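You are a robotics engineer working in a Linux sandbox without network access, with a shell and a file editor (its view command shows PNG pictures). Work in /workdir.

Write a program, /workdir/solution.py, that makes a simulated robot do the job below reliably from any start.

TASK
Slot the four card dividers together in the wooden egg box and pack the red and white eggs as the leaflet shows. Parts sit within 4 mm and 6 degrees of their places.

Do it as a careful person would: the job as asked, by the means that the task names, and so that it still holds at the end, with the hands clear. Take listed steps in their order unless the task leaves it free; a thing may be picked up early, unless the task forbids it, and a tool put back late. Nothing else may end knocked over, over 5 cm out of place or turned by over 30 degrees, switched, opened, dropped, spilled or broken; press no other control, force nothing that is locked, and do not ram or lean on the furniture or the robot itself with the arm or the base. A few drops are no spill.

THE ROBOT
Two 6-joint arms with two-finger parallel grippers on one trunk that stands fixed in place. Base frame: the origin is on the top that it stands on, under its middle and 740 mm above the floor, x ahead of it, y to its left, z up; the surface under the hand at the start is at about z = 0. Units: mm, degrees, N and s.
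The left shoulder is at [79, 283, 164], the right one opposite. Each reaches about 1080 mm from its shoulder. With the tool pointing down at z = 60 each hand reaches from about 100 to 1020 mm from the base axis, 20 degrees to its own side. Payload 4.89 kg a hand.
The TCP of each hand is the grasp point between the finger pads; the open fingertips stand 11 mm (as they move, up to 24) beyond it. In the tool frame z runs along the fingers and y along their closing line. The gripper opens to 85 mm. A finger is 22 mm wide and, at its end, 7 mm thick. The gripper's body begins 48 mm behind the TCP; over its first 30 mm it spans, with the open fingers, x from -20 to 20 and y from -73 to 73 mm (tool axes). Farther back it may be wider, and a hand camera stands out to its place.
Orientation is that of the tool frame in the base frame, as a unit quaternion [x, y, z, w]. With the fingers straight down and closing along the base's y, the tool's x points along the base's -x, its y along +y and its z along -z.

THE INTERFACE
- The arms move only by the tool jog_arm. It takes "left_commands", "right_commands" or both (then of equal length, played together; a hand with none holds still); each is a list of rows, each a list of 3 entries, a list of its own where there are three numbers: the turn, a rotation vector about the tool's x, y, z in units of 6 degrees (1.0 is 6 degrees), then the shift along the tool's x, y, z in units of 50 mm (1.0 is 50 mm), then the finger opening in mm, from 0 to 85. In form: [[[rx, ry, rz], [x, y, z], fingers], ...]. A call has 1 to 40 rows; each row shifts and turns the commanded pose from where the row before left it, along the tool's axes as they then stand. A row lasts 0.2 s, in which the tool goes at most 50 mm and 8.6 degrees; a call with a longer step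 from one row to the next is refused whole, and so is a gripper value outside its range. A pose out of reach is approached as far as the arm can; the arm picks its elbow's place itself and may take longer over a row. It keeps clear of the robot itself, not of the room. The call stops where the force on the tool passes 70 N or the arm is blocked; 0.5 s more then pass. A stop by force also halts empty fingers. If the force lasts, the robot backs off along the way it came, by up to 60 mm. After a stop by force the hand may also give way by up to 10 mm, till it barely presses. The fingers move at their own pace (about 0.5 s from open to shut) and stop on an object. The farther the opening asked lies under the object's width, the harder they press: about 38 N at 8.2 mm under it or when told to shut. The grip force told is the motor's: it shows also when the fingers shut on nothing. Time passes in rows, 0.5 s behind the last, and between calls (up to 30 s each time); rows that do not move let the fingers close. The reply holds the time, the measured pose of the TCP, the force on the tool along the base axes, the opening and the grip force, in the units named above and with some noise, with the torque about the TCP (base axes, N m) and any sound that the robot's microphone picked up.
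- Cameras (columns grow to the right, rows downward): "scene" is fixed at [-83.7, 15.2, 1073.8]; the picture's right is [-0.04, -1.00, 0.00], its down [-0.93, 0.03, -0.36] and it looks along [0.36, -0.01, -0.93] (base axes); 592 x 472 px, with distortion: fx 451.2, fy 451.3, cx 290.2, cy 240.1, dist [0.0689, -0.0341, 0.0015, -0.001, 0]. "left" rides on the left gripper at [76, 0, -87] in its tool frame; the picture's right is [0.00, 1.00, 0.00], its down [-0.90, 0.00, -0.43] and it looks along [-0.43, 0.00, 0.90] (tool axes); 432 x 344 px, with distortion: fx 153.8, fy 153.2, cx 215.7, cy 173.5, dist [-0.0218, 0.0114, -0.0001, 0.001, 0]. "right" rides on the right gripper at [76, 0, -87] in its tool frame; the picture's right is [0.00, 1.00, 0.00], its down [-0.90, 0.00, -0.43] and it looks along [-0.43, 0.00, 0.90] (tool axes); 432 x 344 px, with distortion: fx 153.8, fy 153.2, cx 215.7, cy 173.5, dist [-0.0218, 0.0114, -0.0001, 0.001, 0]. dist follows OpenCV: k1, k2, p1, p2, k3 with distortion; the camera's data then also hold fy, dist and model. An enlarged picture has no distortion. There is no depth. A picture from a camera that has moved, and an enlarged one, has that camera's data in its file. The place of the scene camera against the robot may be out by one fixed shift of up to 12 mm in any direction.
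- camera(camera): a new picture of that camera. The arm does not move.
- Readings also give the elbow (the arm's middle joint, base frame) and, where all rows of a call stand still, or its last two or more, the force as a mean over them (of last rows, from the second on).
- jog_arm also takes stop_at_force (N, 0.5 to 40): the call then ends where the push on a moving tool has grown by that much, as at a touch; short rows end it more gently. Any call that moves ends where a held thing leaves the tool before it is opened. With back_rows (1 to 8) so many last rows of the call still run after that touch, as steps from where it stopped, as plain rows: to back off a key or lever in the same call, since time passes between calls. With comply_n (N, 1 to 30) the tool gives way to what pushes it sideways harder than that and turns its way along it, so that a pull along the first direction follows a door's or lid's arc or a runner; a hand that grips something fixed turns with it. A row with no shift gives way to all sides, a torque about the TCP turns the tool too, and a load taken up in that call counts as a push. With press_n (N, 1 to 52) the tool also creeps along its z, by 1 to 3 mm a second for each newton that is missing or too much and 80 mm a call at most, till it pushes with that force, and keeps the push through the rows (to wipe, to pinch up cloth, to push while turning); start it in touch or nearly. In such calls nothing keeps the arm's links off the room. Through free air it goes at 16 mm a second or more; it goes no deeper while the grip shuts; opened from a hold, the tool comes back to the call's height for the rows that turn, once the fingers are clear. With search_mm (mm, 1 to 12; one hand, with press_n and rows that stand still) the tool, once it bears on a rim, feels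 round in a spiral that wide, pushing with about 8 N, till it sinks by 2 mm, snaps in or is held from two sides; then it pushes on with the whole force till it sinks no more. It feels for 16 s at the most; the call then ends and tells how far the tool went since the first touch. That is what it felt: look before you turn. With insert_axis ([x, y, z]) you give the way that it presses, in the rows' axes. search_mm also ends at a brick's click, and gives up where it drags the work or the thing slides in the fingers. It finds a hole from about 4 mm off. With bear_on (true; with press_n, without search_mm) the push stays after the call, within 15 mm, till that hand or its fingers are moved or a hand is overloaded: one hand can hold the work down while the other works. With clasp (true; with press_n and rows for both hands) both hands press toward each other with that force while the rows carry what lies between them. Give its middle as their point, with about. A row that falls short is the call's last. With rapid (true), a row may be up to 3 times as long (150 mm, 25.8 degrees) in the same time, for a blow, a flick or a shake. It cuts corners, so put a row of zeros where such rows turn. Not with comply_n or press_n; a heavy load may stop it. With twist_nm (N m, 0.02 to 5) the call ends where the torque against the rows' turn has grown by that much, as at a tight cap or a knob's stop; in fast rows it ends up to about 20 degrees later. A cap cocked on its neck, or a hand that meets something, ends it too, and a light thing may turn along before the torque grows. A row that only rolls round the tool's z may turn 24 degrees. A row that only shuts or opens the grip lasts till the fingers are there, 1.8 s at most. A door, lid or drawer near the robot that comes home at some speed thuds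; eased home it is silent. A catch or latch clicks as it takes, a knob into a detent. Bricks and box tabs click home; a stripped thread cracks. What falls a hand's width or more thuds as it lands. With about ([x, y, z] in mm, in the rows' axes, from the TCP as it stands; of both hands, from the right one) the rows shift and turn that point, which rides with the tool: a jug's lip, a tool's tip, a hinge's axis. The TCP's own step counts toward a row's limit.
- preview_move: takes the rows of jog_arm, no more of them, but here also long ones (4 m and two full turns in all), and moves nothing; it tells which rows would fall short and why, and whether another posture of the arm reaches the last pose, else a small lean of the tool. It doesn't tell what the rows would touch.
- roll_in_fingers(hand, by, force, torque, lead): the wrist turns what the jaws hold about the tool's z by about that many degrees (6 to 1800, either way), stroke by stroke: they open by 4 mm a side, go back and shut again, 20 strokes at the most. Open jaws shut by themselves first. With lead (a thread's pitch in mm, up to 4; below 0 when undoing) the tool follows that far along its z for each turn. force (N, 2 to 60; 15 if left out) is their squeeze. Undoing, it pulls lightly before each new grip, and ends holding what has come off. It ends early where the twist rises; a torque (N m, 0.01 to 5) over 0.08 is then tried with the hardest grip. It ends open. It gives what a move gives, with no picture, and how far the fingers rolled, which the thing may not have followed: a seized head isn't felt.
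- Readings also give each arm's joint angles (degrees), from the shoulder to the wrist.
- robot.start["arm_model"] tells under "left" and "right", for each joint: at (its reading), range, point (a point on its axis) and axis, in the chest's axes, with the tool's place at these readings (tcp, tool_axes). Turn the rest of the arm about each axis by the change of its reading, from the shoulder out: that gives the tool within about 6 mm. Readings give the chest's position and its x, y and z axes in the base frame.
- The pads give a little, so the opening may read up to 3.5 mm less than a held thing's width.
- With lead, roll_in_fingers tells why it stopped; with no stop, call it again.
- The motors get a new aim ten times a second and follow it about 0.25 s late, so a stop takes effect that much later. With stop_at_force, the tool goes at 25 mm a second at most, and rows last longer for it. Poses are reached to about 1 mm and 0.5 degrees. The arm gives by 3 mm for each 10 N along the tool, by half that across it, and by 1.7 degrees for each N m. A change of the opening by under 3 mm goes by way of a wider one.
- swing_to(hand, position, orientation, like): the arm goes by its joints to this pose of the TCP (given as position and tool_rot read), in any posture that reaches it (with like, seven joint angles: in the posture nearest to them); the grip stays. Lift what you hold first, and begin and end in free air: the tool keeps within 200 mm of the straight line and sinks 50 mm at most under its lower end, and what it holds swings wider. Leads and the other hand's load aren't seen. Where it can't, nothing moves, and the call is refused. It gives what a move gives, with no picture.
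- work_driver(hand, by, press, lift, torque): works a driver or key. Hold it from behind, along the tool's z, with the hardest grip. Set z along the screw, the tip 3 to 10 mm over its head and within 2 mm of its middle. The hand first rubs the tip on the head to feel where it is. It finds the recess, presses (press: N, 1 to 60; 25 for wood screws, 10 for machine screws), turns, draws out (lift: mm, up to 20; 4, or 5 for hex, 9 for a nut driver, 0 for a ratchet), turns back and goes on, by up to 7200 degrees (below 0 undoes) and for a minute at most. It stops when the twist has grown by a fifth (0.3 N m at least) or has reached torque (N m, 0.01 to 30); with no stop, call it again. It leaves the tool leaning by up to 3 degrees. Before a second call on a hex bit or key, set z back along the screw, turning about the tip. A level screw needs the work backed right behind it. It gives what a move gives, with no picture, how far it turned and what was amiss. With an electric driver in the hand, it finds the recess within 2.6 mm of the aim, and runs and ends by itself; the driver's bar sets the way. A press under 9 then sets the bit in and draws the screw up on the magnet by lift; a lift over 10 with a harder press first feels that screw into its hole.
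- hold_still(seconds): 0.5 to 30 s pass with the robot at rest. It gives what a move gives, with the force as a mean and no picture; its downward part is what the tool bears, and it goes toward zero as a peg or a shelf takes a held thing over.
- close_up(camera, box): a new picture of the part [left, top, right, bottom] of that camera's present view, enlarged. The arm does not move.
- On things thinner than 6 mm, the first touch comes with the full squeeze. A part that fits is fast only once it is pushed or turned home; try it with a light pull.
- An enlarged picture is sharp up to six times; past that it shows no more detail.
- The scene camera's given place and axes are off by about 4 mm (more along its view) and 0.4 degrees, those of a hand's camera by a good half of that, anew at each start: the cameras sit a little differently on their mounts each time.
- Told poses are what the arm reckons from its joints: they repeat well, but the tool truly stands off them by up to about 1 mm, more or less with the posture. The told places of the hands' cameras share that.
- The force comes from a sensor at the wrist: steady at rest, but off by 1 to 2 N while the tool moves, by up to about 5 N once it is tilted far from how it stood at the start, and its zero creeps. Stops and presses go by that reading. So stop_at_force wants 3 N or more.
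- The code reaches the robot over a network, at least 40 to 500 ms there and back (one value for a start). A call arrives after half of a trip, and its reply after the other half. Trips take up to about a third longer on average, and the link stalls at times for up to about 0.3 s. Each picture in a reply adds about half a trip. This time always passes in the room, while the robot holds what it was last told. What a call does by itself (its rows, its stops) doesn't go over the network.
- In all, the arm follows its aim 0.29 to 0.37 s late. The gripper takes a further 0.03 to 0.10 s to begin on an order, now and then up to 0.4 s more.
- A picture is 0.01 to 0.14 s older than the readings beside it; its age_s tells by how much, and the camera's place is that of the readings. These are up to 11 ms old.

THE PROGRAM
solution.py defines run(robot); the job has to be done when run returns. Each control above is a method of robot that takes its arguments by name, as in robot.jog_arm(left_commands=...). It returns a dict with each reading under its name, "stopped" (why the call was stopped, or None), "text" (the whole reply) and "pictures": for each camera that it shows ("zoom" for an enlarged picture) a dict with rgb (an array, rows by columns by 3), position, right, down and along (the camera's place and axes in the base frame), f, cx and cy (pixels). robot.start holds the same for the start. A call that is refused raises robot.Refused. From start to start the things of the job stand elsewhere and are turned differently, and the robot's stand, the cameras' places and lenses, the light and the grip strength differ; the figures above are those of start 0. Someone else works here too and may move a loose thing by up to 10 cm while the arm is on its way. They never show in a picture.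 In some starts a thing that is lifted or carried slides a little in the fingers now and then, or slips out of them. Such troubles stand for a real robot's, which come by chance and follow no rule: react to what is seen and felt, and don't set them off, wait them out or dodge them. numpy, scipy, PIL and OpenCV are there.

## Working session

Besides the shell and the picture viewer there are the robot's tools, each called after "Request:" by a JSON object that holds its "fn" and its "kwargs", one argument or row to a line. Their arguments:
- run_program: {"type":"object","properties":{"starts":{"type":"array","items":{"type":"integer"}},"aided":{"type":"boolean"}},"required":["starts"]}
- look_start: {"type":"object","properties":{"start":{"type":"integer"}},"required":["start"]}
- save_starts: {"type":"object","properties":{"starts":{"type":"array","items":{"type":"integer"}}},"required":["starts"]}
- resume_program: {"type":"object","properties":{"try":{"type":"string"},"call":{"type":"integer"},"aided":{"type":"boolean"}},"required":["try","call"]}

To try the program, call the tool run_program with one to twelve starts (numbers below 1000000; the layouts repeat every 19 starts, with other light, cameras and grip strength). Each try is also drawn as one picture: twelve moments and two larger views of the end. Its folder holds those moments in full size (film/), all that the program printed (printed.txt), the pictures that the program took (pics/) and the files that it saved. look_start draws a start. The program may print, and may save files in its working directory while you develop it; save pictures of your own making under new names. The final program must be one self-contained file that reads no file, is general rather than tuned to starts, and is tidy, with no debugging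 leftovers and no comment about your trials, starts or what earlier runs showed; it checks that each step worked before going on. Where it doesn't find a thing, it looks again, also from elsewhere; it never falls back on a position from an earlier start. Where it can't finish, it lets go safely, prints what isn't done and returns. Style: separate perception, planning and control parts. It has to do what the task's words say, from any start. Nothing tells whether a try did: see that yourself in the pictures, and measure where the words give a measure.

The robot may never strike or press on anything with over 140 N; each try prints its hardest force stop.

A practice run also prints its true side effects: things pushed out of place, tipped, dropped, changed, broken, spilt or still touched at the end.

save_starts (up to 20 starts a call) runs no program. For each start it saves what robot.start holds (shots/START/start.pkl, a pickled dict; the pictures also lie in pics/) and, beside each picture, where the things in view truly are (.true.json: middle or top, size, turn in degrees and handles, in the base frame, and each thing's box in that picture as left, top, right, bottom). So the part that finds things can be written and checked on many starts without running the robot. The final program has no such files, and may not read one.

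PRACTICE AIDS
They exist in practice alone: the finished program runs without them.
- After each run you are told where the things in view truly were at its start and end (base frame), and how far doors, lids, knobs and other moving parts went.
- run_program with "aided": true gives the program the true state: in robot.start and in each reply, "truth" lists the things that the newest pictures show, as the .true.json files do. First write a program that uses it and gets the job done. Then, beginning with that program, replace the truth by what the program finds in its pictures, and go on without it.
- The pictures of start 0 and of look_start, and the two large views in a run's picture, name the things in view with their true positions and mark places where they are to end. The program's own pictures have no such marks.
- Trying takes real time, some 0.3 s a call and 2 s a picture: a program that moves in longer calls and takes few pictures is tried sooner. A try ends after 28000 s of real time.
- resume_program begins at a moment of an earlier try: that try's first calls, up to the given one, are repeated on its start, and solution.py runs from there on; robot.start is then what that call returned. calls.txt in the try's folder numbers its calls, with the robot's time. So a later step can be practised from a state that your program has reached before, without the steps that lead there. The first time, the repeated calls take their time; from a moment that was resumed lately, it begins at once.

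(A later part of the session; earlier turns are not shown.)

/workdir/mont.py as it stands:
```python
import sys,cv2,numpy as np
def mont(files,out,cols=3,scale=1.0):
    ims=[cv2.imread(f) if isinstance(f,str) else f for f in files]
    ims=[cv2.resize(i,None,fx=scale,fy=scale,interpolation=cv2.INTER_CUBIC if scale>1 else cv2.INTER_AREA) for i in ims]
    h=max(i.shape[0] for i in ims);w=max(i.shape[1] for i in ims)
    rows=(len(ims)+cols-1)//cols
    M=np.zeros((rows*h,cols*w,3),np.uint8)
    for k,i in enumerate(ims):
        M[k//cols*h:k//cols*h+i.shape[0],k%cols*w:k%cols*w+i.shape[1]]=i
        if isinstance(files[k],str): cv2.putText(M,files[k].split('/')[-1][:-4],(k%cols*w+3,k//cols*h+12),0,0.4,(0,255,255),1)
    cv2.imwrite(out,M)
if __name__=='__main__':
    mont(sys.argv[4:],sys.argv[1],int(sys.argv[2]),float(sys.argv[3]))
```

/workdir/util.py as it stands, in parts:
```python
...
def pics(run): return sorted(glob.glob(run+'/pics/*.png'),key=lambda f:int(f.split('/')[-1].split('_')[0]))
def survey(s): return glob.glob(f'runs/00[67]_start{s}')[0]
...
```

```bash
cd /workdir && cat parts/10_geometry.py parts/20_view.py parts/21_box.py
```

```text
"""Slot four card dividers into the wooden egg box and pack the eggs as the leaflet shows.

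The file has five parts: geometry, perception, planning, control and the job itself.
Lengths are in mm, forces in N and angles in degrees; places are in the base frame.
"""
import itertools
from dataclasses import dataclass, field, replace

import cv2
import numpy as np
from scipy import ndimage
from scipy.optimize import least_squares
from scipy.spatial.transform import Rotation

# =============================================================================
# Geometry
# =============================================================================

UP = np.array([0.0, 0.0, 1.0])

BOX_OUTER, BOX_INNER = 88.5, 76.5       # half widths
BOX_FLOOR, BOX_RIM = 14.0, 42.0         # heights
GROOVE_OFFSET, GROOVE_END, GROOVE_HALF_WIDTH = 26.0, 81.5, 2.0
CELL_PITCH = 52.0

CARD_HALF_LENGTH, CARD_HEIGHT, CARD_THICKNESS = 80.5, 28.0, 3.0
RACK_CARD_TOP, RACK_HEIGHT = 36.0, 16.0

EGG_HALF_LENGTH, EGG_RADIUS, EGG_TAPER = 29.0, 21.4, 0.12
TRAY_PLATE, TRAY_CUPS = 4.0, 16.0       # heights

LEAFLET_WIDTH, LEAFLET_LENGTH, LEAFLET_LEAN, LEAFLET_DEPTH = 420.0, 297.0, 28.0, 193.0

PAD_HALF_WIDTH = 11.0
CAMERA_IN_TOOL = np.array([76.0, 0.0, -87.0])


def unit(v):
    return v / np.maximum(np.linalg.norm(v, axis=-1, keepdims=True), 1e-9)


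def heading(angle):
    """The level unit vector at this angle from the base's x."""
    return np.array([np.cos(np.radians(angle)), np.sin(np.radians(angle)), 0.0])


def bearing(v):
    return float(np.degrees(np.arctan2(v[1], v[0])))


def wrap(angle, period=360.0):
    return (angle + period / 2) % period - period / 2


def angle_between(a, b):
    return float(np.degrees(np.arccos(np.clip(unit(a) @ unit(b), -1, 1))))


def turn(rotation_vector):
    return Rotation.from_rotvec(rotation_vector, degrees=True).as_matrix()


def turn_vector(matrix):
    return Rotation.from_matrix(matrix).as_rotvec(degrees=True)


def turn_onto(a, b):
    """The shortest rotation that takes direction a to direction b."""
    return turn(unit(np.cross(a, b)) * angle_between(a, b))


def pointing_down(yaw, pitch=0.0):
    """Tool axes with the fingers down; the hand camera then looks toward heading(yaw)."""
    return turn(UP * yaw) @ np.diag([-1.0, 1.0, -1.0]) @ turn([0.0, pitch, 0.0])


def fingertip_reach(opening):
    """How far the fingertips stand beyond the TCP."""
    return float(np.interp(opening, [0, 20, 42, 60, 73, 85], [24.5, 24.3, 22.3, 19.0, 15.5, 11.0]))


@dataclass(frozen=True, eq=False)
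class Pose:
    """A frame: its origin, and its axes as the columns of a matrix."""
    origin: np.ndarray
    axes: np.ndarray

    @staticmethod
    def level(x, y, yaw, z=0.0):
        return Pose(np.array([x, y, z], float), turn(UP * yaw))

    @property
    def yaw(self):
        return bearing(self.axes[:, 0])

    def to_world(self, points):
        return np.asarray(points, float) @ self.axes.T + self.origin

    def to_local(self, points):
        return (np.asarray(points, float) - self.origin) @ self.axes

    def shifted(self, shift):
        return Pose(self.origin + shift, self.axes)

    def inverse(self):
        return Pose(-self.origin @ self.axes, self.axes.T)

    def __matmul__(self, other):
        return Pose(self.to_world(other.origin), self.axes @ other.axes)


def _egg_spheres():
    """The egg as a row of inscribed spheres: places along its axis, and radii."""
    t = np.cos(np.linspace(0, np.pi, 400))
    height, radius = EGG_HALF_LENGTH * t, EGG_RADIUS * np.sqrt(1 - t * t) * (1 - EGG_TAPER * t)
    places = np.linspace(-10.0, 17.0, 19)
    return places, np.hypot(height - places[:, None], radius).min(axis=1)


EGG_SPHERE_PLACES, EGG_SPHERE_RADII = _egg_spheres()


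@dataclass(frozen=True, eq=False)
class Egg:
    """An egg; its axis runs from the blunt end to the tip."""
    colour: str
    centre: np.ndarray
    axis: np.ndarray

    @property
    def tilt(self):
        return angle_between(self.axis, UP)

    @property
    def spheres(self):
        return self.centre + EGG_SPHERE_PLACES[:, None] * self.axis

    @property
    def belly(self):
        """The middle of its widest ring."""
        return self.spheres[np.argmax(EGG_SPHERE_RADII)]

    @property
    def foot(self):
        """The height of its lowest point."""
        return float((self.spheres[:, 2] - EGG_SPHERE_RADII).min())

    def moved(self, pose):
        return Egg(self.colour, pose.to_world(self.centre), pose.axes @ self.axis)

    def resting_on(self, height):
        return replace(self, centre=self.centre + UP * (height - self.foot))


# =============================================================================
# Perception: pictures
# =============================================================================

WORK_X, WORK_Y = (-20.0, 720.0), (-720.0, 580.0)      # the part of the table that is searched


def brightness(logs):
    return logs.mean(axis=-1)


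def coolness(logs):
    """Low on wood and cloth, middling on white and grey things, high on the cards."""
    return logs[..., 2] - logs[..., 0]


def redness(logs):
    """Near zero or below on everything but the red eggs."""
    return 0.6 * logs[..., 0] + 0.4 * logs[..., 2] - logs[..., 1]


def grid(xs, ys, z=0.0):
    x, y = np.meshgrid(xs, ys, indexing="ij")
    return np.stack([x, y, np.full(x.shape, z)], axis=-1)


def seen_mean(values, axis, least=0.5):
    """The mean of the samples that were seen; NaN where too few were."""
    seen = np.isfinite(values)
    mean = np.where(seen, values, 0).sum(axis=axis) / np.maximum(seen.sum(axis=axis), 1)
    return np.where(seen.mean(axis=axis) >= least, mean, np.nan)


def peak_place(values, index):
    """The place of a peak to a fraction of a sample."""
    if not 0 < index < len(values) - 1:
        return float(index)
    before, at, after = values[index - 1:index + 2]
    return index + float(np.clip(0.5 * (after - before) / max(2 * at - before - after, 1e-9), -0.5, 0.5))


def disc(radius):
    return cv2.getStructuringElement(cv2.MORPH_ELLIPSE, (2 * int(radius) + 1,) * 2)


def block_corners(xs, ys, zs):
    return np.array(list(itertools.product(xs, ys, zs)), float)


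class View:
    """A picture of a hand camera as logarithms of its colours, with NaN where something hides the table."""

    def __init__(self, picture, tool, mount, opening):
        self.tool, self.camera = tool, tool @ mount
        self.focal = np.array([picture["f"], picture.get("fy", picture["f"])])
        self.middle = np.array([picture["cx"], picture["cy"]])
        rgb = np.asarray(picture["rgb"], np.float32)
        if picture.get("dist") is not None:
            matrix = np.array([[self.focal[0], 0, self.middle[0]], [0, self.focal[1], self.middle[1]], [0, 0, 1]])
            maps = cv2.initUndistortRectifyMap(matrix, np.asarray(picture["dist"], float), None, matrix,
                                               rgb.shape[1::-1], cv2.CV_32FC1)
            rgb = cv2.remap(rgb, *maps, cv2.INTER_LINEAR, borderMode=cv2.BORDER_REPLICATE)
        self.logs = np.log(cv2.GaussianBlur(rgb, (0, 0), 0.6) + 8)
        self._hide_hand(opening)

    def _hide_hand(self, opening):
        face, tip = opening / 2, fingertip_reach(opening)
        pad = block_corners([-13, 13], [face - 1.5, face + 16], [tip + 1.5, tip - 45])
        linkage = np.concatenate([block_corners([-21, 21], [face - 2, face + 36], [tip - 39]),
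                                  block_corners([-21, 21], [0, 76], [-90])])
        for side in ([1, 1, 1], [1, -1, 1]):
            self.hide(self.tool.to_world(pad * side))
            self.hide(self.tool.to_world(linkage * side))
        self.hide(self.tool.to_world(block_corners([-30, 30], [-40, 40], [-46, -90])))

    def hide(self, points):
        """Blank what a convex thing with these corners covers."""
        pixels = self.project(points).reshape(-1, 2)
        pixels = pixels[np.isfinite(pixels[:, 0])]
        if len(pixels) >= 3:
            mask = np.zeros(self.logs.shape[:2], np.uint8)
            cv2.fillConvexPoly(mask, cv2.convexHull(np.round(pixels).astype(np.int32)), 1)
            self.logs[mask > 0] = np.nan

    def hide_spheres(self, centres, radii):
        """Blank what the convex hull of these spheres covers."""
        sight = unit(centres - self.camera.origin)[:, None]
        across = unit(np.cross(sight, self.camera.axes[:, 1]))
        angles = np.linspace(0, 2 * np.pi, 20, endpoint=False)[:, None]
        ring = np.cos(angles) * across + np.sin(angles) * np.cross(sight, across)
        self.hide(centres[:, None] + ring * np.reshape(radii, (-1, 1, 1)))

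    def project(self, points):
        local = self.camera.to_local(points)
        depth = np.where(local[..., 2:] > 10, local[..., 2:], np.nan)
        return local[..., :2] / depth * self.focal + self.middle

    def sample(self, points):
        """The colours at a 2-D array of points."""
        pixels = np.nan_to_num(self.project(points), nan=-9).astype(np.float32)
        return cv2.remap(self.logs, pixels, None, cv2.INTER_LINEAR, borderValue=(np.nan,) * 3)

    def share_seen(self, centre, half_width):
        """How much of a level square round this point is in sight."""
        steps = np.linspace(-half_width, half_width, 7)
        return float(np.isfinite(self.sample(grid(steps, steps) + centre)).mean())

    def onto_height(self, points, height):
        """Slide points along their lines of sight to this height."""
        sight = points - self.camera.origin
        return self.camera.origin + sight * (height - self.camera.origin[2]) / sight[..., 2:]

    def pixel_size(self, point):
        return float(self.camera.to_local(point)[2] / self.focal[0])

    def table_colour(self):
        points = grid(np.arange(60.0, 520.0, 8.0), np.arange(*WORK_Y, 8.0))
        return np.nanmedian(self.sample(points), axis=(0, 1))


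def along_mean(image, length, axis):
    return ndimage.uniform_filter1d(image, int(length) // 2 * 2 + 1, axis=axis, mode="constant")


def shifted(image, steps, axis):
    """The image read so many samples farther along an axis."""
    return np.roll(image, -int(round(steps)), axis=axis)


# =============================================================================
# Perception: the box, and the hand cameras' mounts measured on it
# =============================================================================

RIM_PIECES = np.array([-62.0, -42.0, -10.0, 10.0, 42.0, 62.0])   # along a wall, clear of the grooves


def search_box(view, around, reach):
    """The rough place of the box: where four bright, wood-coloured ridges form its rim."""
    step = 2.5
    steps = np.arange(-reach - 100, reach + 100, step)
    points = grid(steps, steps, BOX_RIM)
    wood = coolness(view.table_colour())
    middle = (BOX_OUTER + BOX_INNER) / 2 / step
    best_score, best = 0.3, None
    for yaw in np.arange(-45.0, 45.0, 2.0):
        frame = Pose.level(around[0], around[1], yaw)
        logs = view.sample(frame.to_world(points))
        light = logs[..., 0] + logs[..., 1]
        wooden = coolness(logs) < wood + 0.2
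        walls = []
        for axis, sign in itertools.product((0, 1), (1, -1)):
            inner = shifted(light, -sign, axis) - shifted(light, -4 * sign, axis)
            outer = shifted(light, sign, axis) - shifted(light, 4 * sign, axis)
            ridge = np.nan_to_num(np.clip(inner / 0.3, -1, 1) * 0.6 + np.clip(outer / 0.3, 0, 1) * 0.4) * wooden
            walls.append(shifted(along_mean(ridge, 2 * BOX_INNER / step, 1 - axis), sign * middle, axis))
        score = (np.mean(walls, axis=0) + np.min(walls, axis=0)) / 2
        place = np.unravel_index(score.argmax(), score.shape)
        if score[place] > best_score:
            best_score, best = score[place], Pose.level(*frame.to_world(points[place])[:2], yaw)
    return best


def rim_edges(view, box, reach):
    """Points on the edges of the rim, each as wall number, distance from the middle and place seen."""
    step = 0.2
    offsets = np.arange(-reach - 4, reach + 4, step)
    blur = max(0.3, 0.7 * view.pixel_size(box.origin)) / step
    pieces, slopes = [], []
    for wall, edge, along in itertools.product(range(4), (BOX_INNER, BOX_OUTER), RIM_PIECES):
        frame = box @ Pose.level(0, 0, 90 * wall)
        logs = view.sample(frame.to_world(grid(edge + offsets, along + np.linspace(-9, 9, 37), BOX_RIM)))
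        slope = ndimage.gaussian_filter1d(np.exp(seen_mean(logs[..., :2].mean(axis=-1), 1)), blur, order=1)
        slope = np.nan_to_num(slope / np.exp(seen_mean(logs[..., :2].ravel(), 0, 0.1))) / step
        pieces.append((wall, edge, along))
        slopes.append(np.maximum(slope, 0) if edge == BOX_INNER else np.maximum(-slope, 0.4 * slope))
    walls, edges, alongs = np.array(pieces).T
    votes = np.tanh(np.array(slopes) / 0.15) * np.where(edges == BOX_INNER, 1.0, 0.5)[:, None]
    signs = np.where(walls < 2, 1, -1)

    shifts = np.arange(-reach, reach, step)
    best_score, expected = -1.0, None
    for twist, growth in itertools.product(np.linspace(-0.04, 0.04, 21), np.linspace(-2.4, 2.4, 13)):
        moves = signs[:, None] * shifts + (growth - twist * alongs)[:, None]
        indices = np.clip(np.round((moves - offsets[0]) / step).astype(int), 0, len(offsets) - 1)
        gains = np.take_along_axis(votes, indices, axis=1)
        totals = np.array([gains[walls % 2 == pair].sum(axis=0) for pair in (0, 1)])
        if totals.max(axis=1).sum() > best_score:
            best_score = totals.max(axis=1).sum()
            expected = indices[np.arange(len(walls)), totals.argmax(axis=1)[walls.astype(int) % 2]]

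    found = []
    for (wall, edge, along), slope, index in zip(pieces, slopes, expected):
        low = max(index - 6, 0)
        peak = low + int(slope[low:index + 7].argmax())
        if abs(peak - index) < 6 and slope[peak] > 0.035:
            offset = offsets[0] + step * peak_place(slope, peak)
            found.append([wall, edge, *(box @ Pose.level(0, 0, 90 * wall)).to_world([edge + offset, along, BOX_RIM])])
    return np.array(found).reshape(-1, 5)


def rim_misfit(edges, view, camera, box):
    """How far the edge points lie off the box's rim if the picture was taken from this camera pose."""
    sight = view.camera.to_local(edges[:, 2:]) @ camera.axes.T
    points = box.to_local(camera.origin + sight * (box.origin[2] + BOX_RIM - camera.origin[2]) / sight[:, 2:])
    angles = edges[:, 0] * np.pi / 2
    return points[:, 0] * np.cos(angles) + points[:, 1] * np.sin(angles) - edges[:, 1]


def fit_box(view, guess, reach=7.0):
    """The exact pose of the box from a close picture, or None if it isn't near the guess."""
    edges = rim_edges(view, guess, reach)
    if len(edges) < 14:
        return None

    def residuals(values):
        return np.append(rim_misfit(edges, view, view.camera, Pose.level(*values)), 0.15 * values[3])

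    fit = least_squares(residuals, [*guess.origin[:2], guess.yaw, 0.0], loss="cauchy", f_scale=0.3)
    good = edges[np.abs(fit.fun[:-1]) < 0.35 + 0.4 * view.pixel_size(guess.origin)]
    per_wall = np.bincount(good[good[:, 1] == BOX_INNER, 0].astype(int), minlength=4)
    if len(good) < max(14, 0.7 * len(edges)) or (per_wall >= 2).sum() < 3:
        return None
    return Pose.level(*fit.x)


def fit_mount(views, boxes, mount):
    """The camera's pose on the tool that makes pictures from several sides agree on one box."""
    edges = [rim_edges(view, box, 1.0) for view, box in zip(views, boxes)]

    def corrected(values):
        return mount @ Pose(values[:3], turn(values[3:6]))

    def residuals(values):
        box = Pose.level(*values[6:])
        misfits = [rim_misfit(e, view, view.tool @ corrected(values), box) for e, view in zip(edges, views)]
        return np.concatenate(misfits + [values[:3] * 0.08, values[3:6] * 0.8, values[9:] * 0.4])

    start = np.r_[np.zeros(6), np.mean([box.origin[:2] for box in boxes], axis=0), boxes[0].yaw, 0.0]
    fit = least_squares(residuals, start, loss="soft_l1", f_scale=0.3)
    return corrected(fit.x), Pose.level(*fit.x[6:]), float(np.percentile(np.abs(fit.fun), 80))
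```

```bash
cd /workdir && cat parts/22_cards.py parts/23_eggs.py
```

```text
# =============================================================================
# Perception: cards
# =============================================================================
# A card's pose has its origin in the middle of the top edge, x along that edge and z up.


def spot_cards(view, around, reach):
    """Rough poses of upright cards: long, thin stripes that are bluer than both their sides."""
    step = 2.0
    steps = np.arange(-reach - 85, reach + 85, step)
    points = grid(steps, steps, RACK_CARD_TOP - 6)
    candidates = []
    for yaw in np.arange(0.0, 180.0, 2.0):
        frame = Pose.level(around[0], around[1], yaw)
        cool = coolness(view.sample(frame.to_world(points)))
        ridge = np.nan_to_num(np.tanh((cool - np.maximum(shifted(cool, 7, 1), shifted(cool, -7, 1))) / 0.3))
        halves = along_mean(ridge, CARD_HALF_LENGTH / step, 0)
        ends = np.stack([shifted(halves, sign * CARD_HALF_LENGTH / 2 / step, 0) for sign in (1, -1)])
        score = (ends.mean(axis=0) + ends.min(axis=0)) / 2
        for place in zip(*np.nonzero((score > 0.35) & (score == ndimage.maximum_filter(score, (41, 11))))):
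            candidates.append((score[place], Pose.level(*frame.to_world(points[place])[:2], yaw, RACK_CARD_TOP)))
    cards = []
    for _, card in sorted(candidates, key=lambda candidate: -candidate[0]):
        if all((np.abs(other.to_local(card.origin)[:2]) > (110, 22)).any() for other in cards):
            cards.append(card)
    return cards


def _edge_place(profile, places, blur):
    """Where a profile falls most steeply, and by how much per mm."""
    step = places[1] - places[0]
    slope = np.nan_to_num(-ndimage.gaussian_filter1d(profile, blur / abs(step), order=1)) / abs(step)
    peak = int(slope.argmax())
    return places[0] + step * peak_place(slope, peak), slope[peak]


def _card_colour(view, points):
    """Blue less red, without logarithms, so that an edge lies midway between its two sides."""
    logs = view.sample(points)
    colours = np.exp(logs - seen_mean(logs.reshape(-1, 3), 0, 0.05))
    return colours[..., 2] - colours[..., 0]


def card_sides(view, card, alongs, reach):
    """Rows of: place along the card, and the two sides of its stripe there, in the card's frame."""
    across = np.arange(-reach - 6, reach + 6, 0.1)
    rows = []
    for along in alongs:
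        points = card.to_world(grid(along + np.linspace(-4, 4, 25), across))
        profile = seen_mean(_card_colour(view, points), 0)
        smooth = np.nan_to_num(ndimage.gaussian_filter1d(profile, 8), nan=-9)
        top = int(np.where(np.abs(across) <= reach, smooth, -9).argmax())
        left, left_slope = _edge_place(profile[top:top + 60], across[top:top + 60], 0.3)
        right, right_slope = _edge_place(profile[top::-1][:60], across[top::-1][:60], 0.3) if top else (0, 0)
        if min(left_slope, right_slope) > 0.12:
            rows.append((along, right, left))
    return np.reshape(rows, (-1, 3))


def card_end(view, card, sign, reach):
    """Where the card's stripe ends, as a point in the plane of its top edge; None if that isn't seen."""
    alongs = sign * (CARD_HALF_LENGTH + np.arange(-reach, reach, 0.1))
    profile = seen_mean(_card_colour(view, card.to_world(grid(alongs, np.linspace(-0.9, 0.9, 9)))), 1)
    along, slope = _edge_place(profile, alongs, max(0.3, view.pixel_size(card.origin)))
    return card.to_world([along, 0, 0]) if slope > 0.1 else None


def fit_card(view, guess, reach=7.0):
    """The exact pose of an upright card from a camera above one of its ends, or None."""
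    card = guess
    for _ in range(2):
        sides = card_sides(view, card, [-72, -60, -48, -37, -15, -5, 5, 15, 37, 48, 60, 72], reach)
        if len(sides) < 7:
            return None
        camera_side = card.to_local(view.camera.origin)[1] > sides[:, 1:].mean()
        middles = sides[:, 1] + CARD_THICKNESS / 2 if camera_side else sides[:, 2] - CARD_THICKNESS / 2
        line = least_squares(lambda v: v[0] + v[1] * sides[:, 0] - middles, [np.median(middles), 0],
                             loss="cauchy", f_scale=0.3)
        if (np.abs(line.fun) < 0.6).sum() < 6:
            return None
        card = card @ Pose.level(0, line.x[0], np.degrees(line.x[1]))
    sign = np.sign(card.to_local(view.camera.origin)[0])
    end = card_end(view, card, sign, 2 * reach)
    if end is None:
        return None
    return card @ Pose.level(card.to_local(end)[0] - sign * CARD_HALF_LENGTH, 0, 0)


def notch_contrast(view, card):
    """How strongly the card's top edge is broken where its two slots would open."""
    offsets = np.arange(-10, 10.01, 0.25)
    beside = np.abs(offsets) > 5.5
    contrasts = []
    for slot in (GROOVE_OFFSET, -GROOVE_OFFSET):
        strip = view.sample(card.to_world(grid(slot + offsets, np.linspace(-0.7, 0.7, 7)))).mean(axis=1)
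        if np.isfinite(strip).all():
            strip = ndimage.gaussian_filter1d(strip, 2.0, axis=0)
            slope, level = np.polyfit(offsets[beside], strip[beside], 1)
            deviation = np.abs(strip - level - offsets[:, None] * slope).max(axis=1)
            contrasts.append(deviation[~beside].max() - deviation[beside].max())
    return float(np.mean(contrasts)) if contrasts else np.nan


# =============================================================================
# Perception: eggs
# =============================================================================

OUTLINE_ANGLES = np.linspace(0, 2 * np.pi, 60, endpoint=False)


@dataclass(frozen=True, eq=False)
class Outline:
    """The lines of sight that graze an egg in one picture."""
    origin: np.ndarray
    rays: np.ndarray
    noise: float
    share: float        # of the outline in sight that showed an edge

    def misfit(self, centre, axis):
        offsets = centre + EGG_SPHERE_PLACES[:, None] * axis - self.origin
        squares = (offsets ** 2).sum(axis=1) - (self.rays @ offsets.T) ** 2
        return (np.sqrt(np.maximum(squares, 0)) - EGG_SPHERE_RADII).min(axis=1)


def spot_eggs(view):
    """Red and white blobs of an egg's size, as upright eggs that still have to be confirmed."""
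    points = MAP_POINTS + UP * 26
    logs = view.sample(points) - view.table_colour()
    seen = np.isfinite(logs[..., 0])
    logs = np.nan_to_num(logs).astype(np.float32)
    red = cv2.distanceTransform((redness(logs) > 0.35).astype(np.uint8), cv2.DIST_L2, 5) * MAP_STEP
    pale = np.where(redness(logs) < 0.2, logs[..., 2], np.minimum(logs[..., 2], 0))
    white = cv2.erode(pale, disc(3)) - cv2.morphologyEx(cv2.medianBlur(pale, 5), cv2.MORPH_OPEN, disc(12))
    white *= cv2.blur(coolness(logs), (5, 5)) > 0.1
    eggs = []
    for colour, score, least in (("red", red, 11.0), ("white", white, 0.25)):
        score = score * seen
        smooth = cv2.GaussianBlur(score, (0, 0), 2.0)
        while smooth.max() > 0.45 * least and len(eggs) < 30:
            place = np.unravel_index(smooth.argmax(), smooth.shape)
            if score[place] > least:
                eggs.append(Egg(colour, points[place], UP))
            smooth[np.linalg.norm(points - points[place], axis=-1) < 31] = 0
    return eggs


def _across_sight(view, point):
    sight = unit(point - view.camera.origin)
    first = unit(np.cross(view.camera.axes[:, 1], sight))
    return sight, np.array([first, np.cross(sight, first)])


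def _egg_colour(logs, colour):
    return redness(logs) if colour == "red" else logs[..., 2] + 0.5 * coolness(logs) - redness(logs)


def _ellipse_radii(major, direction):
    angles = OUTLINE_ANGLES - direction
    return 1 / np.hypot(np.cos(angles) / major, np.sin(angles) / EGG_RADIUS)


def rough_outline(view, egg, reach):
    """The ellipse of an egg's size with the best edge near the egg: its middle, radii and long axis."""
    _, basis = _across_sight(view, egg.centre)
    steps = np.arange(-reach - 32.0, reach + 32.1, 0.5)
    image = _egg_colour(view.sample(egg.centre + grid(steps, steps)[..., :2] @ basis), egg.colour)
    slopes = np.nan_to_num(np.stack([ndimage.gaussian_filter(image, 2.0, order=order, truncate=2.5)
                                     for order in ((1, 0), (0, 1))], axis=-1))[::2, ::2] * 2
    slopes /= np.linalg.norm(slopes, axis=-1, keepdims=True) + 0.06
    shifts = grid(np.arange(-reach, reach + 1), np.arange(-reach, reach + 1))[..., :2].reshape(-1, 1, 2)
    spokes = np.stack([np.cos(OUTLINE_ANGLES), np.sin(OUTLINE_ANGLES)], axis=-1)
    best_score, best = -np.inf, None
    for major, direction in itertools.product((22.0, 23.7, 25.4, 27.1, 28.8), np.arange(12) * np.pi / 12):
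        ring = spokes * _ellipse_radii(major, direction)[:, None]
        tangents = unit(np.roll(ring, -1, axis=0) - np.roll(ring, 1, axis=0))
        cells = np.round(shifts + ring - steps[0]).astype(int)
        score = dot(slopes[cells[..., 0], cells[..., 1]], tangents[:, ::-1] * [-1, 1]).mean(axis=1)
        if score.max() > best_score:
            best_score, best = score.max(), (shifts[score.argmax(), 0], major, direction)
    shift, major, direction = best
    return egg.centre + shift @ basis, _ellipse_radii(major, direction), heading(np.degrees(direction))[:2] @ basis


def trace_outline(view, colour, middle, radii, reach):
    """The sharpest edge within reach of an expected outline."""
    _, basis = _across_sight(view, middle)
    step = 0.15
    offsets = np.arange(-reach - 1.5, reach + 1.5, step)
    bands = []
    for spread in np.linspace(-0.035, 0.035, 5):
        angles = OUTLINE_ANGLES + spread
        spokes = np.stack([np.cos(angles), np.sin(angles)], axis=-1) @ basis
        lengths = np.interp(angles, OUTLINE_ANGLES, radii, period=2 * np.pi)[:, None] + offsets
        bands.append(view.sample(middle + spokes[:, None] * lengths[..., None]))
    colours = np.exp(np.mean(bands, axis=0))
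    blur = min(max(0.25, 0.6 * view.pixel_size(middle)), 0.5) / step
    slopes = -ndimage.gaussian_filter1d(colours, blur, axis=1, order=1) / colours.mean(axis=1, keepdims=True) / step
    strength = _egg_colour(slopes, colour)
    if colour == "white":
        strength = np.maximum(strength, 0.35 * np.linalg.norm(slopes, axis=-1))
    in_sight = np.isfinite(strength).all(axis=1)
    inside = np.flatnonzero(np.abs(offsets) <= reach)
    points = []
    for k in np.flatnonzero(in_sight):
        peak = inside[strength[k, inside].argmax()]
        if inside[0] < peak < inside[-1] and strength[k, peak] > (0.12 if colour == "red" else 0.07):
            length = radii[k] + offsets[0] + step * peak_place(strength[k], peak)
            points.append(middle + length * heading(np.degrees(OUTLINE_ANGLES[k]))[:2] @ basis)
    rays = unit(np.reshape(points, (-1, 3)) - view.camera.origin)
    return Outline(view.camera.origin, rays, 0.12 + 0.2 * view.pixel_size(middle), len(rays) / max(in_sight.sum(), 1))


def retrace_outline(view, egg, reach):
    """The edge near where this egg's outline would be."""
    sight, basis = _across_sight(view, egg.centre)
    spokes = np.stack([np.cos(OUTLINE_ANGLES), np.sin(OUTLINE_ANGLES)], axis=-1) @ basis
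    radii = np.full(len(spokes), 24.0)
    for _ in range(5):
        rays = unit(egg.centre + spokes * radii[:, None] - view.camera.origin)
        radii -= Outline(view.camera.origin, rays, 0.0, 0.0).misfit(egg.centre, egg.axis)
    return trace_outline(view, egg.colour, egg.centre, radii, reach)


def fit_egg(outlines, guess, axis_play, support=None, place_play=30.0):
    """The egg that fits the outlines, and the cost of that fit.

    The last outline fixes the place; the earlier ones may shift a little and mainly tell the axis.
    The plays say how far axis and place are expected to differ from the guess.
    """
    first = unit(np.cross(guess.axis, [0.6, 0.8, 0.1]))
    sideways = np.array([first, np.cross(guess.axis, first)])

    def egg_of(values):
        return Egg(guess.colour, guess.centre + values[:3], unit(guess.axis + np.radians(values[3:5]) @ sideways))

    def residuals(values):
        egg = egg_of(values)
        slips = np.append(values[5:], np.zeros(3)).reshape(-1, 3)
        misfits = np.concatenate([outline.misfit(egg.centre + slip, egg.axis) / outline.noise
                                  for outline, slip in zip(outlines, slips)])
        robust = 0.5 * misfits / np.sqrt(1 + (misfits / 2.5) ** 2)
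        resting = [] if support is None else [(egg.foot - support) / 0.8]
        return np.concatenate([robust, values[:3] / place_play, values[3:5] / axis_play, values[5:] / 1.2, resting])

    fit = least_squares(residuals, np.zeros(2 + 3 * len(outlines)), max_nfev=25)
    return egg_of(fit.x), 2 * fit.cost


def outline_fits(outline, egg, least=0.6):
    """Whether enough of the outline in sight lies where this egg would have it."""
    on_egg = np.abs(outline.misfit(egg.centre, egg.axis)) < 3 * outline.noise
    return on_egg.sum() >= 16 and on_egg.mean() * outline.share >= least


def measure_egg(view, guess, support, earlier=(), reach=12):
    """An egg near the guess, upright or not, that rests at about this height, and its outline; or None."""
    middle, radii, long_axis = rough_outline(view, guess, reach)
    outline = trace_outline(view, guess.colour, middle, radii, 2.8)
    if len(outline.rays) < 16:
        return None
    sight, _ = _across_sight(view, middle)
    tilted = [np.cos(angle) * sight + np.sin(angle) * long_axis for angle in np.radians([-125, -55, 55, 125])]
    results = []
    for axis, play in [(UP, 0.1)] + [(axis, 200.0) for axis in tilted + [guess.axis]]:
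        egg = Egg(guess.colour, middle, axis).resting_on(support)
        egg = replace(egg, centre=view.onto_height(middle, egg.centre[2]))
        egg, _ = fit_egg([replace(o, noise=1.0) for o in [*earlier, outline]], egg, play, support)
        egg, cost = fit_egg([*earlier, outline], egg, play, support)
        unlikely = 0 if play < 1 else 10 if 55 < egg.tilt < 125 else 18
        results.append((cost * (1 if play < 1 else 1.25) + unlikely, egg, play))
    _, egg, play = min(results, key=lambda result: result[0])
    outline = retrace_outline(view, egg, 1.2)
    egg, _ = fit_egg([*earlier, outline], egg, play, support)
    return (egg, outline) if outline_fits(outline, egg) else None
```

```bash
cd /workdir && cat parts/24_room.py parts/30_arm_model.py; cat base_explore.py; cat util.py
```

```text
# =============================================================================
# Perception: the leaflet, the tray and the cloth
# =============================================================================

MAP_STEP = 3.0
MAP_POINTS = grid(np.arange(*WORK_X, MAP_STEP), np.arange(*WORK_Y, MAP_STEP))
PLAN_MIDDLE, PLAN_PITCH = (67.0, -128.0), 31.5      # the leaflet's view from above, up and along the sheet


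def sheet_frame(leaflet):
    """Axes in the printed face: x up the sheet from the middle of its lower edge, y along that edge."""
    return leaflet @ Pose(np.zeros(3), turn([0.0, LEAFLET_LEAN - 90.0, 0.0]))


def find_leaflet(views):
    """A level frame at the middle of the leaflet's lower edge, from its bright margin."""
    half = LEAFLET_WIDTH / 2
    border = [((0, y), (1, 0)) for y in np.linspace(10 - half, half - 10, 24)]
    border += [((LEAFLET_LENGTH, y), (-1, 0)) for y in np.linspace(10 - half, half - 10, 8)]
    border += [((x, side * half), (0, -side)) for x in np.linspace(10, LEAFLET_LENGTH - 10, 14) for side in (1, -1)]
    places, inward = (np.pad(np.array(column, float), ((0, 0), (0, 1))) for column in zip(*border))

    def best_of(xs, ys, yaws, gap):
        origins = grid(xs, ys).reshape(-1, 1, 3)
        results = []
        for yaw in yaws:
            sheet = sheet_frame(Pose.level(0, 0, yaw))
            steps = [view.sample(origins + sheet.to_world(places + gap * inward))[..., 2]
                     - view.sample(origins + sheet.to_world(places - gap * inward))[..., 2] for view in views]
            score = np.nan_to_num(seen_mean(np.clip(np.hstack(steps) / 0.5, -1, 1), 1, 0.35))
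            results.append((score.max(), *origins[score.argmax(), 0, :2], yaw))
        return max(results)

    _, x, y, yaw = best_of(np.arange(330.0, 680.0, 8.0), np.arange(-520.0, 450.0, 10.0), range(-36, 37, 3), 9.0)
    near = np.arange(-12.0, 12.1, 1.5)
    score, x, y, yaw = best_of(x + near, y + near, yaw + np.arange(-3.0, 3.1, 0.5), 3.0)
    return Pose.level(x, y, yaw) if score > 0.45 else None


def read_plan(view, leaflet):
    """The colours in the leaflet's view from above, by (ahead, left) cell; None if they aren't plain."""
    cells = list(itertools.product((-1, 0, 1), repeat=2))
    patch = grid(np.linspace(-6, 6, 5), np.linspace(-6, 6, 5)).reshape(1, -1, 3)
    middles = np.array([[*(np.array(PLAN_MIDDLE) + PLAN_PITCH * np.array(cell)), 0.0] for cell in cells])
    sheet = sheet_frame(leaflet)
    around = view.sample(sheet.to_world(grid(*(np.linspace(-60, 60, 41) + middle for middle in PLAN_MIDDLE))))
    if np.isfinite(around).mean() < 0.7:
        return None
    paper = np.nanpercentile(coolness(around), 85)
    best_score, best = 0.7, None
    for shift in grid(np.arange(-9.0, 9.1, 1.5), np.arange(-9.0, 9.1, 1.5)).reshape(-1, 3):
        logs = view.sample(sheet.to_world(middles[:, None] + patch + shift))
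        red = (redness(logs) > 0.3).mean(axis=1)
        white = ((redness(logs) < 0.15) & (coolness(logs) > paper - 0.3)).mean(axis=1)
        if np.maximum(red, white).min() > best_score:
            best_score = np.maximum(red, white).min()
            best = {cell: "red" if r > w else "white" for cell, r, w in zip(cells, red, white)}
    return best


def _large_patches(mask, least_area):
    count, labels, stats, _ = cv2.connectedComponentsWithStats(mask)
    return [labels == k for k in range(1, count) if stats[k, cv2.CC_STAT_AREA] * MAP_STEP ** 2 > least_area]


def find_clutter(view, leaflet, box):
    """Masks, on the table map, of the grey tray and the yellow cloth."""
    logs = view.sample(MAP_POINTS + UP * TRAY_PLATE) - view.table_colour()
    in_front = leaflet.to_local(MAP_POINTS)
    in_front = (in_front[..., 0] < -8) | (np.abs(in_front[..., 1]) > LEAFLET_WIDTH / 2 + 90)
    grey = cv2.morphologyEx(((coolness(logs) > 0.22) & in_front).astype(np.uint8), cv2.MORPH_OPEN, disc(2))
    tray = np.zeros(grey.shape, np.uint8)
    cores = _large_patches(cv2.morphologyEx(ndimage.binary_fill_holes(grey).astype(np.uint8), cv2.MORPH_OPEN,
                                            disc(33 / MAP_STEP)), 15000)
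    for core in cores:
        middle, size, angle = cv2.minAreaRect(cv2.findNonZero(core.astype(np.uint8)))
        cv2.fillConvexPoly(tray, np.round(cv2.boxPoints((middle, size, angle))).astype(np.int32), 1)

    logs = view.sample(MAP_POINTS + UP * 12) - view.table_colour()
    outside_box = np.abs(box.to_local(MAP_POINTS)[..., :2]).max(axis=-1) > BOX_OUTER + 25
    yellow = ((logs[..., 1] - logs[..., 2] > 0.3) & outside_box).astype(np.uint8)
    yellow = cv2.morphologyEx(cv2.morphologyEx(yellow, cv2.MORPH_OPEN, disc(1)), cv2.MORPH_CLOSE, disc(4))
    cloth = np.zeros(yellow.shape, bool)
    for patch in _large_patches(yellow, 2500):
        cloth |= ndimage.binary_fill_holes(patch)
    return tray > 0, cloth


# =============================================================================
# Planning: the robot's shape
# =============================================================================

SHOULDER = np.array([60.0, -420.0, 164.0])      # of the right arm; the left one is its mirror image
UPPER_ARM, FOREARM, WRIST_LINK, TOOL_LENGTH = 425.0, 392.0, 100.0, 242.0
UPPER_ARM_OFFSET, FOREARM_OFFSET, WRIST_OFFSET = 138.0, 7.0, 134.0
JOINT_LOW = np.array([-165.0, -90.0, 12.0, -60.0, 18.0, -171.0])
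JOINT_HIGH = np.array([165.0, 108.0, 161.0, 268.0, 162.0, 171.0])
MIRROR = {"right": np.array([1.0, 1.0, 1.0]), "left": np.array([1.0, -1.0, 1.0])}


def dot(a, b):
    return np.einsum("...i,...i->...", a, b)


def rod_distance(points, start, end, radius):
    """Distance of points from a rod with round ends."""
    along = end - start
    share = np.clip(dot(points - start, along) / dot(along, along), 0, 1)
    return np.linalg.norm(points - start - share[..., None] * along, axis=-1) - radius


def block_distance(points, centre, half_size):
    """Signed distance of points from a block along the axes."""
    excess = np.abs(points - centre) - half_size
    return np.linalg.norm(np.maximum(excess, 0), axis=-1) + np.minimum(excess.max(axis=-1), 0)


def post_distance(points):
    """Distance from the post that stands between the arms."""
    foot = np.maximum(np.linalg.norm(points[..., :2], axis=-1) - 51, points[..., 2] - 50)
    bracket = block_distance(points, [0, 0, 100], [71, 34, 13])
    neck = rod_distance(points, UP * 50, UP * 80, 42)
    pole = rod_distance(points, np.array([-8.0, 0, 110]), np.array([-270.0, 0, 900]), 18)
    return np.minimum.reduce([foot, bracket, neck, pole])


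class Posture:
    """Joint angles and links of one arm for a list of tool poses, with the elbow up."""

    def __init__(self, side, poses):
        mirror = MIRROR[side]
        self.origins = np.array([pose.origin for pose in poses])
        self.axes = np.array([pose.axes for pose in poses])
        tool_x, tool_z = self.axes[:, :, 0] * mirror, self.axes[:, :, 2] * mirror
        wrist = self.origins * mirror - TOOL_LENGTH * tool_z
        x, y, _ = (wrist - SHOULDER).T
        swing = np.arctan2(y, x) - np.arcsin(np.minimum(WRIST_OFFSET / np.hypot(x, y), 1))
        outward = np.stack([np.cos(swing), np.sin(swing), np.zeros_like(swing)], axis=-1)
        inward = np.cross(UP, outward)
        link = unit(np.cross(tool_z, inward))
        knuckle = wrist - WRIST_LINK * link
        out, rise = dot(knuckle - SHOULDER, outward), knuckle[:, 2] - SHOULDER[2]
        cosine = (out ** 2 + rise ** 2 - UPPER_ARM ** 2 - FOREARM ** 2) / (2 * UPPER_ARM * FOREARM)
        bend = np.arccos(np.clip(cosine, -1, 1))
        lean = np.arctan2(out, rise) - np.arctan2(FOREARM * np.sin(bend), UPPER_ARM + FOREARM * np.cos(bend))
        nod = lean + bend + np.arctan2(link[:, 2], dot(link, outward))
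        roll = np.arctan2(dot(np.cross(tool_x, link), tool_z), -dot(link, tool_x))
        self.joints = np.degrees(np.stack([swing, lean, bend, nod, np.arccos(dot(tool_z, inward)), roll], axis=-1))
        self.in_range = ((self.joints > JOINT_LOW) & (self.joints < JOINT_HIGH)).all(axis=1)
        self.in_range &= np.hypot(x, y) > WRIST_OFFSET + 25

        elbow = SHOULDER + UPPER_ARM * (np.sin(lean)[:, None] * outward + np.cos(lean)[:, None] * UP)
        forearm_end = knuckle - (WRIST_OFFSET - FOREARM_OFFSET) * inward
        hub = np.broadcast_to(SHOULDER, wrist.shape)
        rods = {
            "foot": (hub - UP * 164, hub - UP * 150, 76),
            "column": (hub - UP * 150, hub + UP * 20, 62),
            "shoulder": (hub + 38 * inward, hub + 158 * inward, 62),
            "upper arm": (hub + UPPER_ARM_OFFSET * inward, elbow + UPPER_ARM_OFFSET * inward, 52),
            "elbow": (elbow + 20 * inward, elbow + 150 * inward, 60),
            "forearm": (elbow + FOREARM_OFFSET * inward, forearm_end, 42),
            "wrist 1": (forearm_end - 20 * inward, knuckle, 42),
            "wrist 2": (knuckle - 20 * link, wrist, 42),
            "wrist 3": (wrist - 20 * tool_z, wrist + 70 * tool_z, 42),
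        }
        self.rods = {name: ((a * mirror)[:, None], (b * mirror)[:, None], r) for name, (a, b, r) in rods.items()}

    def link_spheres(self, names):
        """Centres (pose, sphere, 3) and radii of spheres strung along these links."""
        centres, radii = [], []
        for name in names:
            start, end, radius = self.rods[name]
            count = int(np.linalg.norm(end[0] - start[0]) / 35) + 2
            centres.append(start + np.linspace(0, 1, count)[:, None] * (end - start))
            radii += [radius + 3] * count
        return np.concatenate(centres, axis=1), np.array(radii)

    def carried(self, points):
        """Where points of the tool frame lie at each pose."""
        return np.einsum("nij,kj->nki", self.axes, points) + self.origins[:, None]

    def distance(self, points, names=None):
        return np.minimum.reduce([rod_distance(points, *self.rods[name]) for name in names or self.rods])


def finger_spheres(opening):
    """Rows of x, y, z and radius that cover the pads and their carriers, in the tool frame."""
    face, tip = opening / 2, fingertip_reach(opening)
    rows = [(x, face + y, tip - back, 1.0) for x in (-10, -5, 0, 5, 10) for y in (1, 6.5)
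            for back in (1, 7, 14, 22, 30, 37)]
    rows += [(x, face + 10, tip - back, 4.0) for x in (-3.5, 3.5) for back in (10, 18, 26, 34)]
    rows += [(x, face + y, tip - 47, 8.0) for x in (-7, 7) for y in (8, 17, 26)]
    return np.concatenate([np.array(rows), np.array(rows) * [1, -1, 1, 1]])


def hand_spheres(opening):
    """The same for the finger linkage, the gripper's body and its camera."""
    face, tip = opening / 2, fingertip_reach(opening)
    knee = np.array([min(56 + face / 3, 62), -63 - 0.55 * face])
    rows = [(x, y, z, 10.0) for x in (-10, 10) for y, z in np.linspace([face + 24, tip - 52], knee, 4)]
    rows += [(0, 22, -72, 25.0), (-42, 7, -90, 15.0), (-42, 7, -110, 15.0), (81, 6, -97, 20.0)]
    middle = [(0, 0, -68, 22.0), (0, 0, -110, 41.0), (0, 0, -140, 41.0), (52, 0, -110, 12.0)]
    return np.concatenate([np.array(rows), np.array(rows) * [1, -1, 1, 1], middle])


import numpy as np, pickle
from scipy.spatial.transform import Rotation as Rot
np.set_printoptions(precision=2,suppress=True,linewidth=200)
def down(yaw=0, tilt=0):
    return (Rot.from_euler('z',yaw,degrees=True)*Rot.from_quat([0,1,0,0])*Rot.from_euler('y',tilt,degrees=True))
class Arm:
    def __init__(s, robot, side):
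        s.r=robot; s.side=side; s.read(robot.start); s.open=85; s.cp=s.p; s.cR=s.R
    def read(s,rep):
        s.rep=rep; s.p=np.array(rep[s.side+'_position'],float); s.R=Rot.from_quat(rep[s.side+'_tool_rot'])
    def rows(s,p,R,step=45,turn=8):
        rv=(s.cR.inv()*R).as_rotvec(degrees=True)
        n=int(max(1,np.ceil(np.linalg.norm(p-s.cp)/step),np.ceil(np.linalg.norm(rv)/turn)))
        rows=[];Rc=s.cR;d=(p-s.cp)/n
        for i in range(n):
            rows.append([list(rv/n/6),list(Rc.inv().apply(d)/50),s.open]); Rc=Rc*Rot.from_rotvec(rv/n,degrees=True)
        return rows
    def go(s,p=None,R=None,step=45,turn=8,fingers=None,text=False,**kw):
        p=s.cp if p is None else np.array(p,float); R=s.cR if R is None else R
        if fingers is not None: s.open=fingers
        rows=s.rows(p,R,step,turn)
        for k in range(0,len(rows),40):
            rep=s.r.jog_arm(**{s.side+'_commands':rows[k:k+40]},**kw)
            s.read(rep)
            if rep['stopped']: break
        s.cp,s.cR=p,R
        if rep['stopped'] or np.linalg.norm(s.p-p)>4: s.cp,s.cR=s.p,s.R
        extra=[l for l in rep['text'].split('\n') if not l.startswith(('left_','right_','t:','chest')) and 'joints allow' not in l]
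        print(s.side,'go',p,'err',s.p-p,np.round((s.R.inv()*R).as_rotvec(degrees=True),2),rep[s.side+'_wrist_force'],rep[s.side+'_torque'],rep[s.side+'_opening'],rep[s.side+'_finger_force'],rep['t'],[e[:110] for e in extra])
        return rep
def zoom_at(robot,side,P,z,pic=None):
    pic=pic or robot.camera(camera=side)['pictures'][side]
    d=np.array(P)-pic['position']; u=pic['cx']+pic['f']*d@pic['right']/(d@pic['along']); v=pic['cy']+pic['f']*d@pic['down']/(d@pic['along'])
    w,h=216/z,172/z
    u=np.clip(u,w,432-w);v=np.clip(v,h,344-h)
    robot.close_up(camera=side,box=[u-w,v-h,u+w,v+h]); return pic
def truth(rep,name):
    return [(t['centre'],t['yaw'],t.get('tilt')) for t in rep['truth'] if name in t['name']]
import json,glob,cv2,numpy as np
def load(path):
    d=json.load(open(path[:-4]+'.json')); d={k:(np.array(v,float) if isinstance(v,list) else v) for k,v in d.items()}
    d['rgb']=cv2.imread(path)[:,:,::-1].copy(); return d
def pics(run): return sorted(glob.glob(run+'/pics/*.png'),key=lambda f:int(f.split('/')[-1].split('_')[0]))
def survey(s): return glob.glob(f'runs/00[67]_start{s}')[0]
def ray(p,u,v):
    d=p['along']+(u-p['cx'])/p['f']*p['right']+(v-p['cy'])/p['f']*p['down']; return d/np.linalg.norm(d)
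def tri(*obs):
    A=np.zeros((3,3));b=np.zeros(3)
    for p,u,v in obs:
        d=ray(p,u,v);M=np.eye(3)-np.outer(d,d);A+=M;b+=M@p['position']
    return np.linalg.solve(A,b)
def proj(p,P):
    d=P-p['position']; z=d@p['along']; x=d@p['right']/z; y=d@p['down']/z
    if 'dist' in p:
        k1,k2,p1,p2,_=p['dist']; r=x*x+y*y; s=1+k1*r+k2*r*r
        x,y=x*s+2*p1*x*y+p2*(r+2*x*x),y*s+p1*(r+2*y*y)+2*p2*x*y
    return np.stack([p['cx']+p['f']*x,p['cy']+p.get('fy',p['f'])*y],-1)
```

```bash
cd /workdir && ls runs | head -40; ls runs/008*; ls runs/008*/film; python3 - <<'E'
from dev import *
fs=[pics(survey(s))[5] for s in range(19)]
ims=[cv2.imread(f) for f in fs]
mont(ims,'tmp/m.png',5,0.9)
E
```

```text
002_start1
003_start12
004_start12
005_start12
006_start0
006_start10
006_start13
006_start14
006_start15
006_start17
006_start2
006_start3
006_start5
006_start7
006_start8
006_start9
007_start1
007_start11
007_start12
007_start16
007_start18
007_start4
007_start6
008_start12
009_start12
calls.txt
film
film.png
pics
printed.txt
solution.py
00_0s.png
01_12s.png
02_32s.png
03_45s.png
04_55s.png
05_74s.png
06_86s.png
07_105s.png
08_117s.png
09_134s.png
10_160s.png
11_177s.png
```

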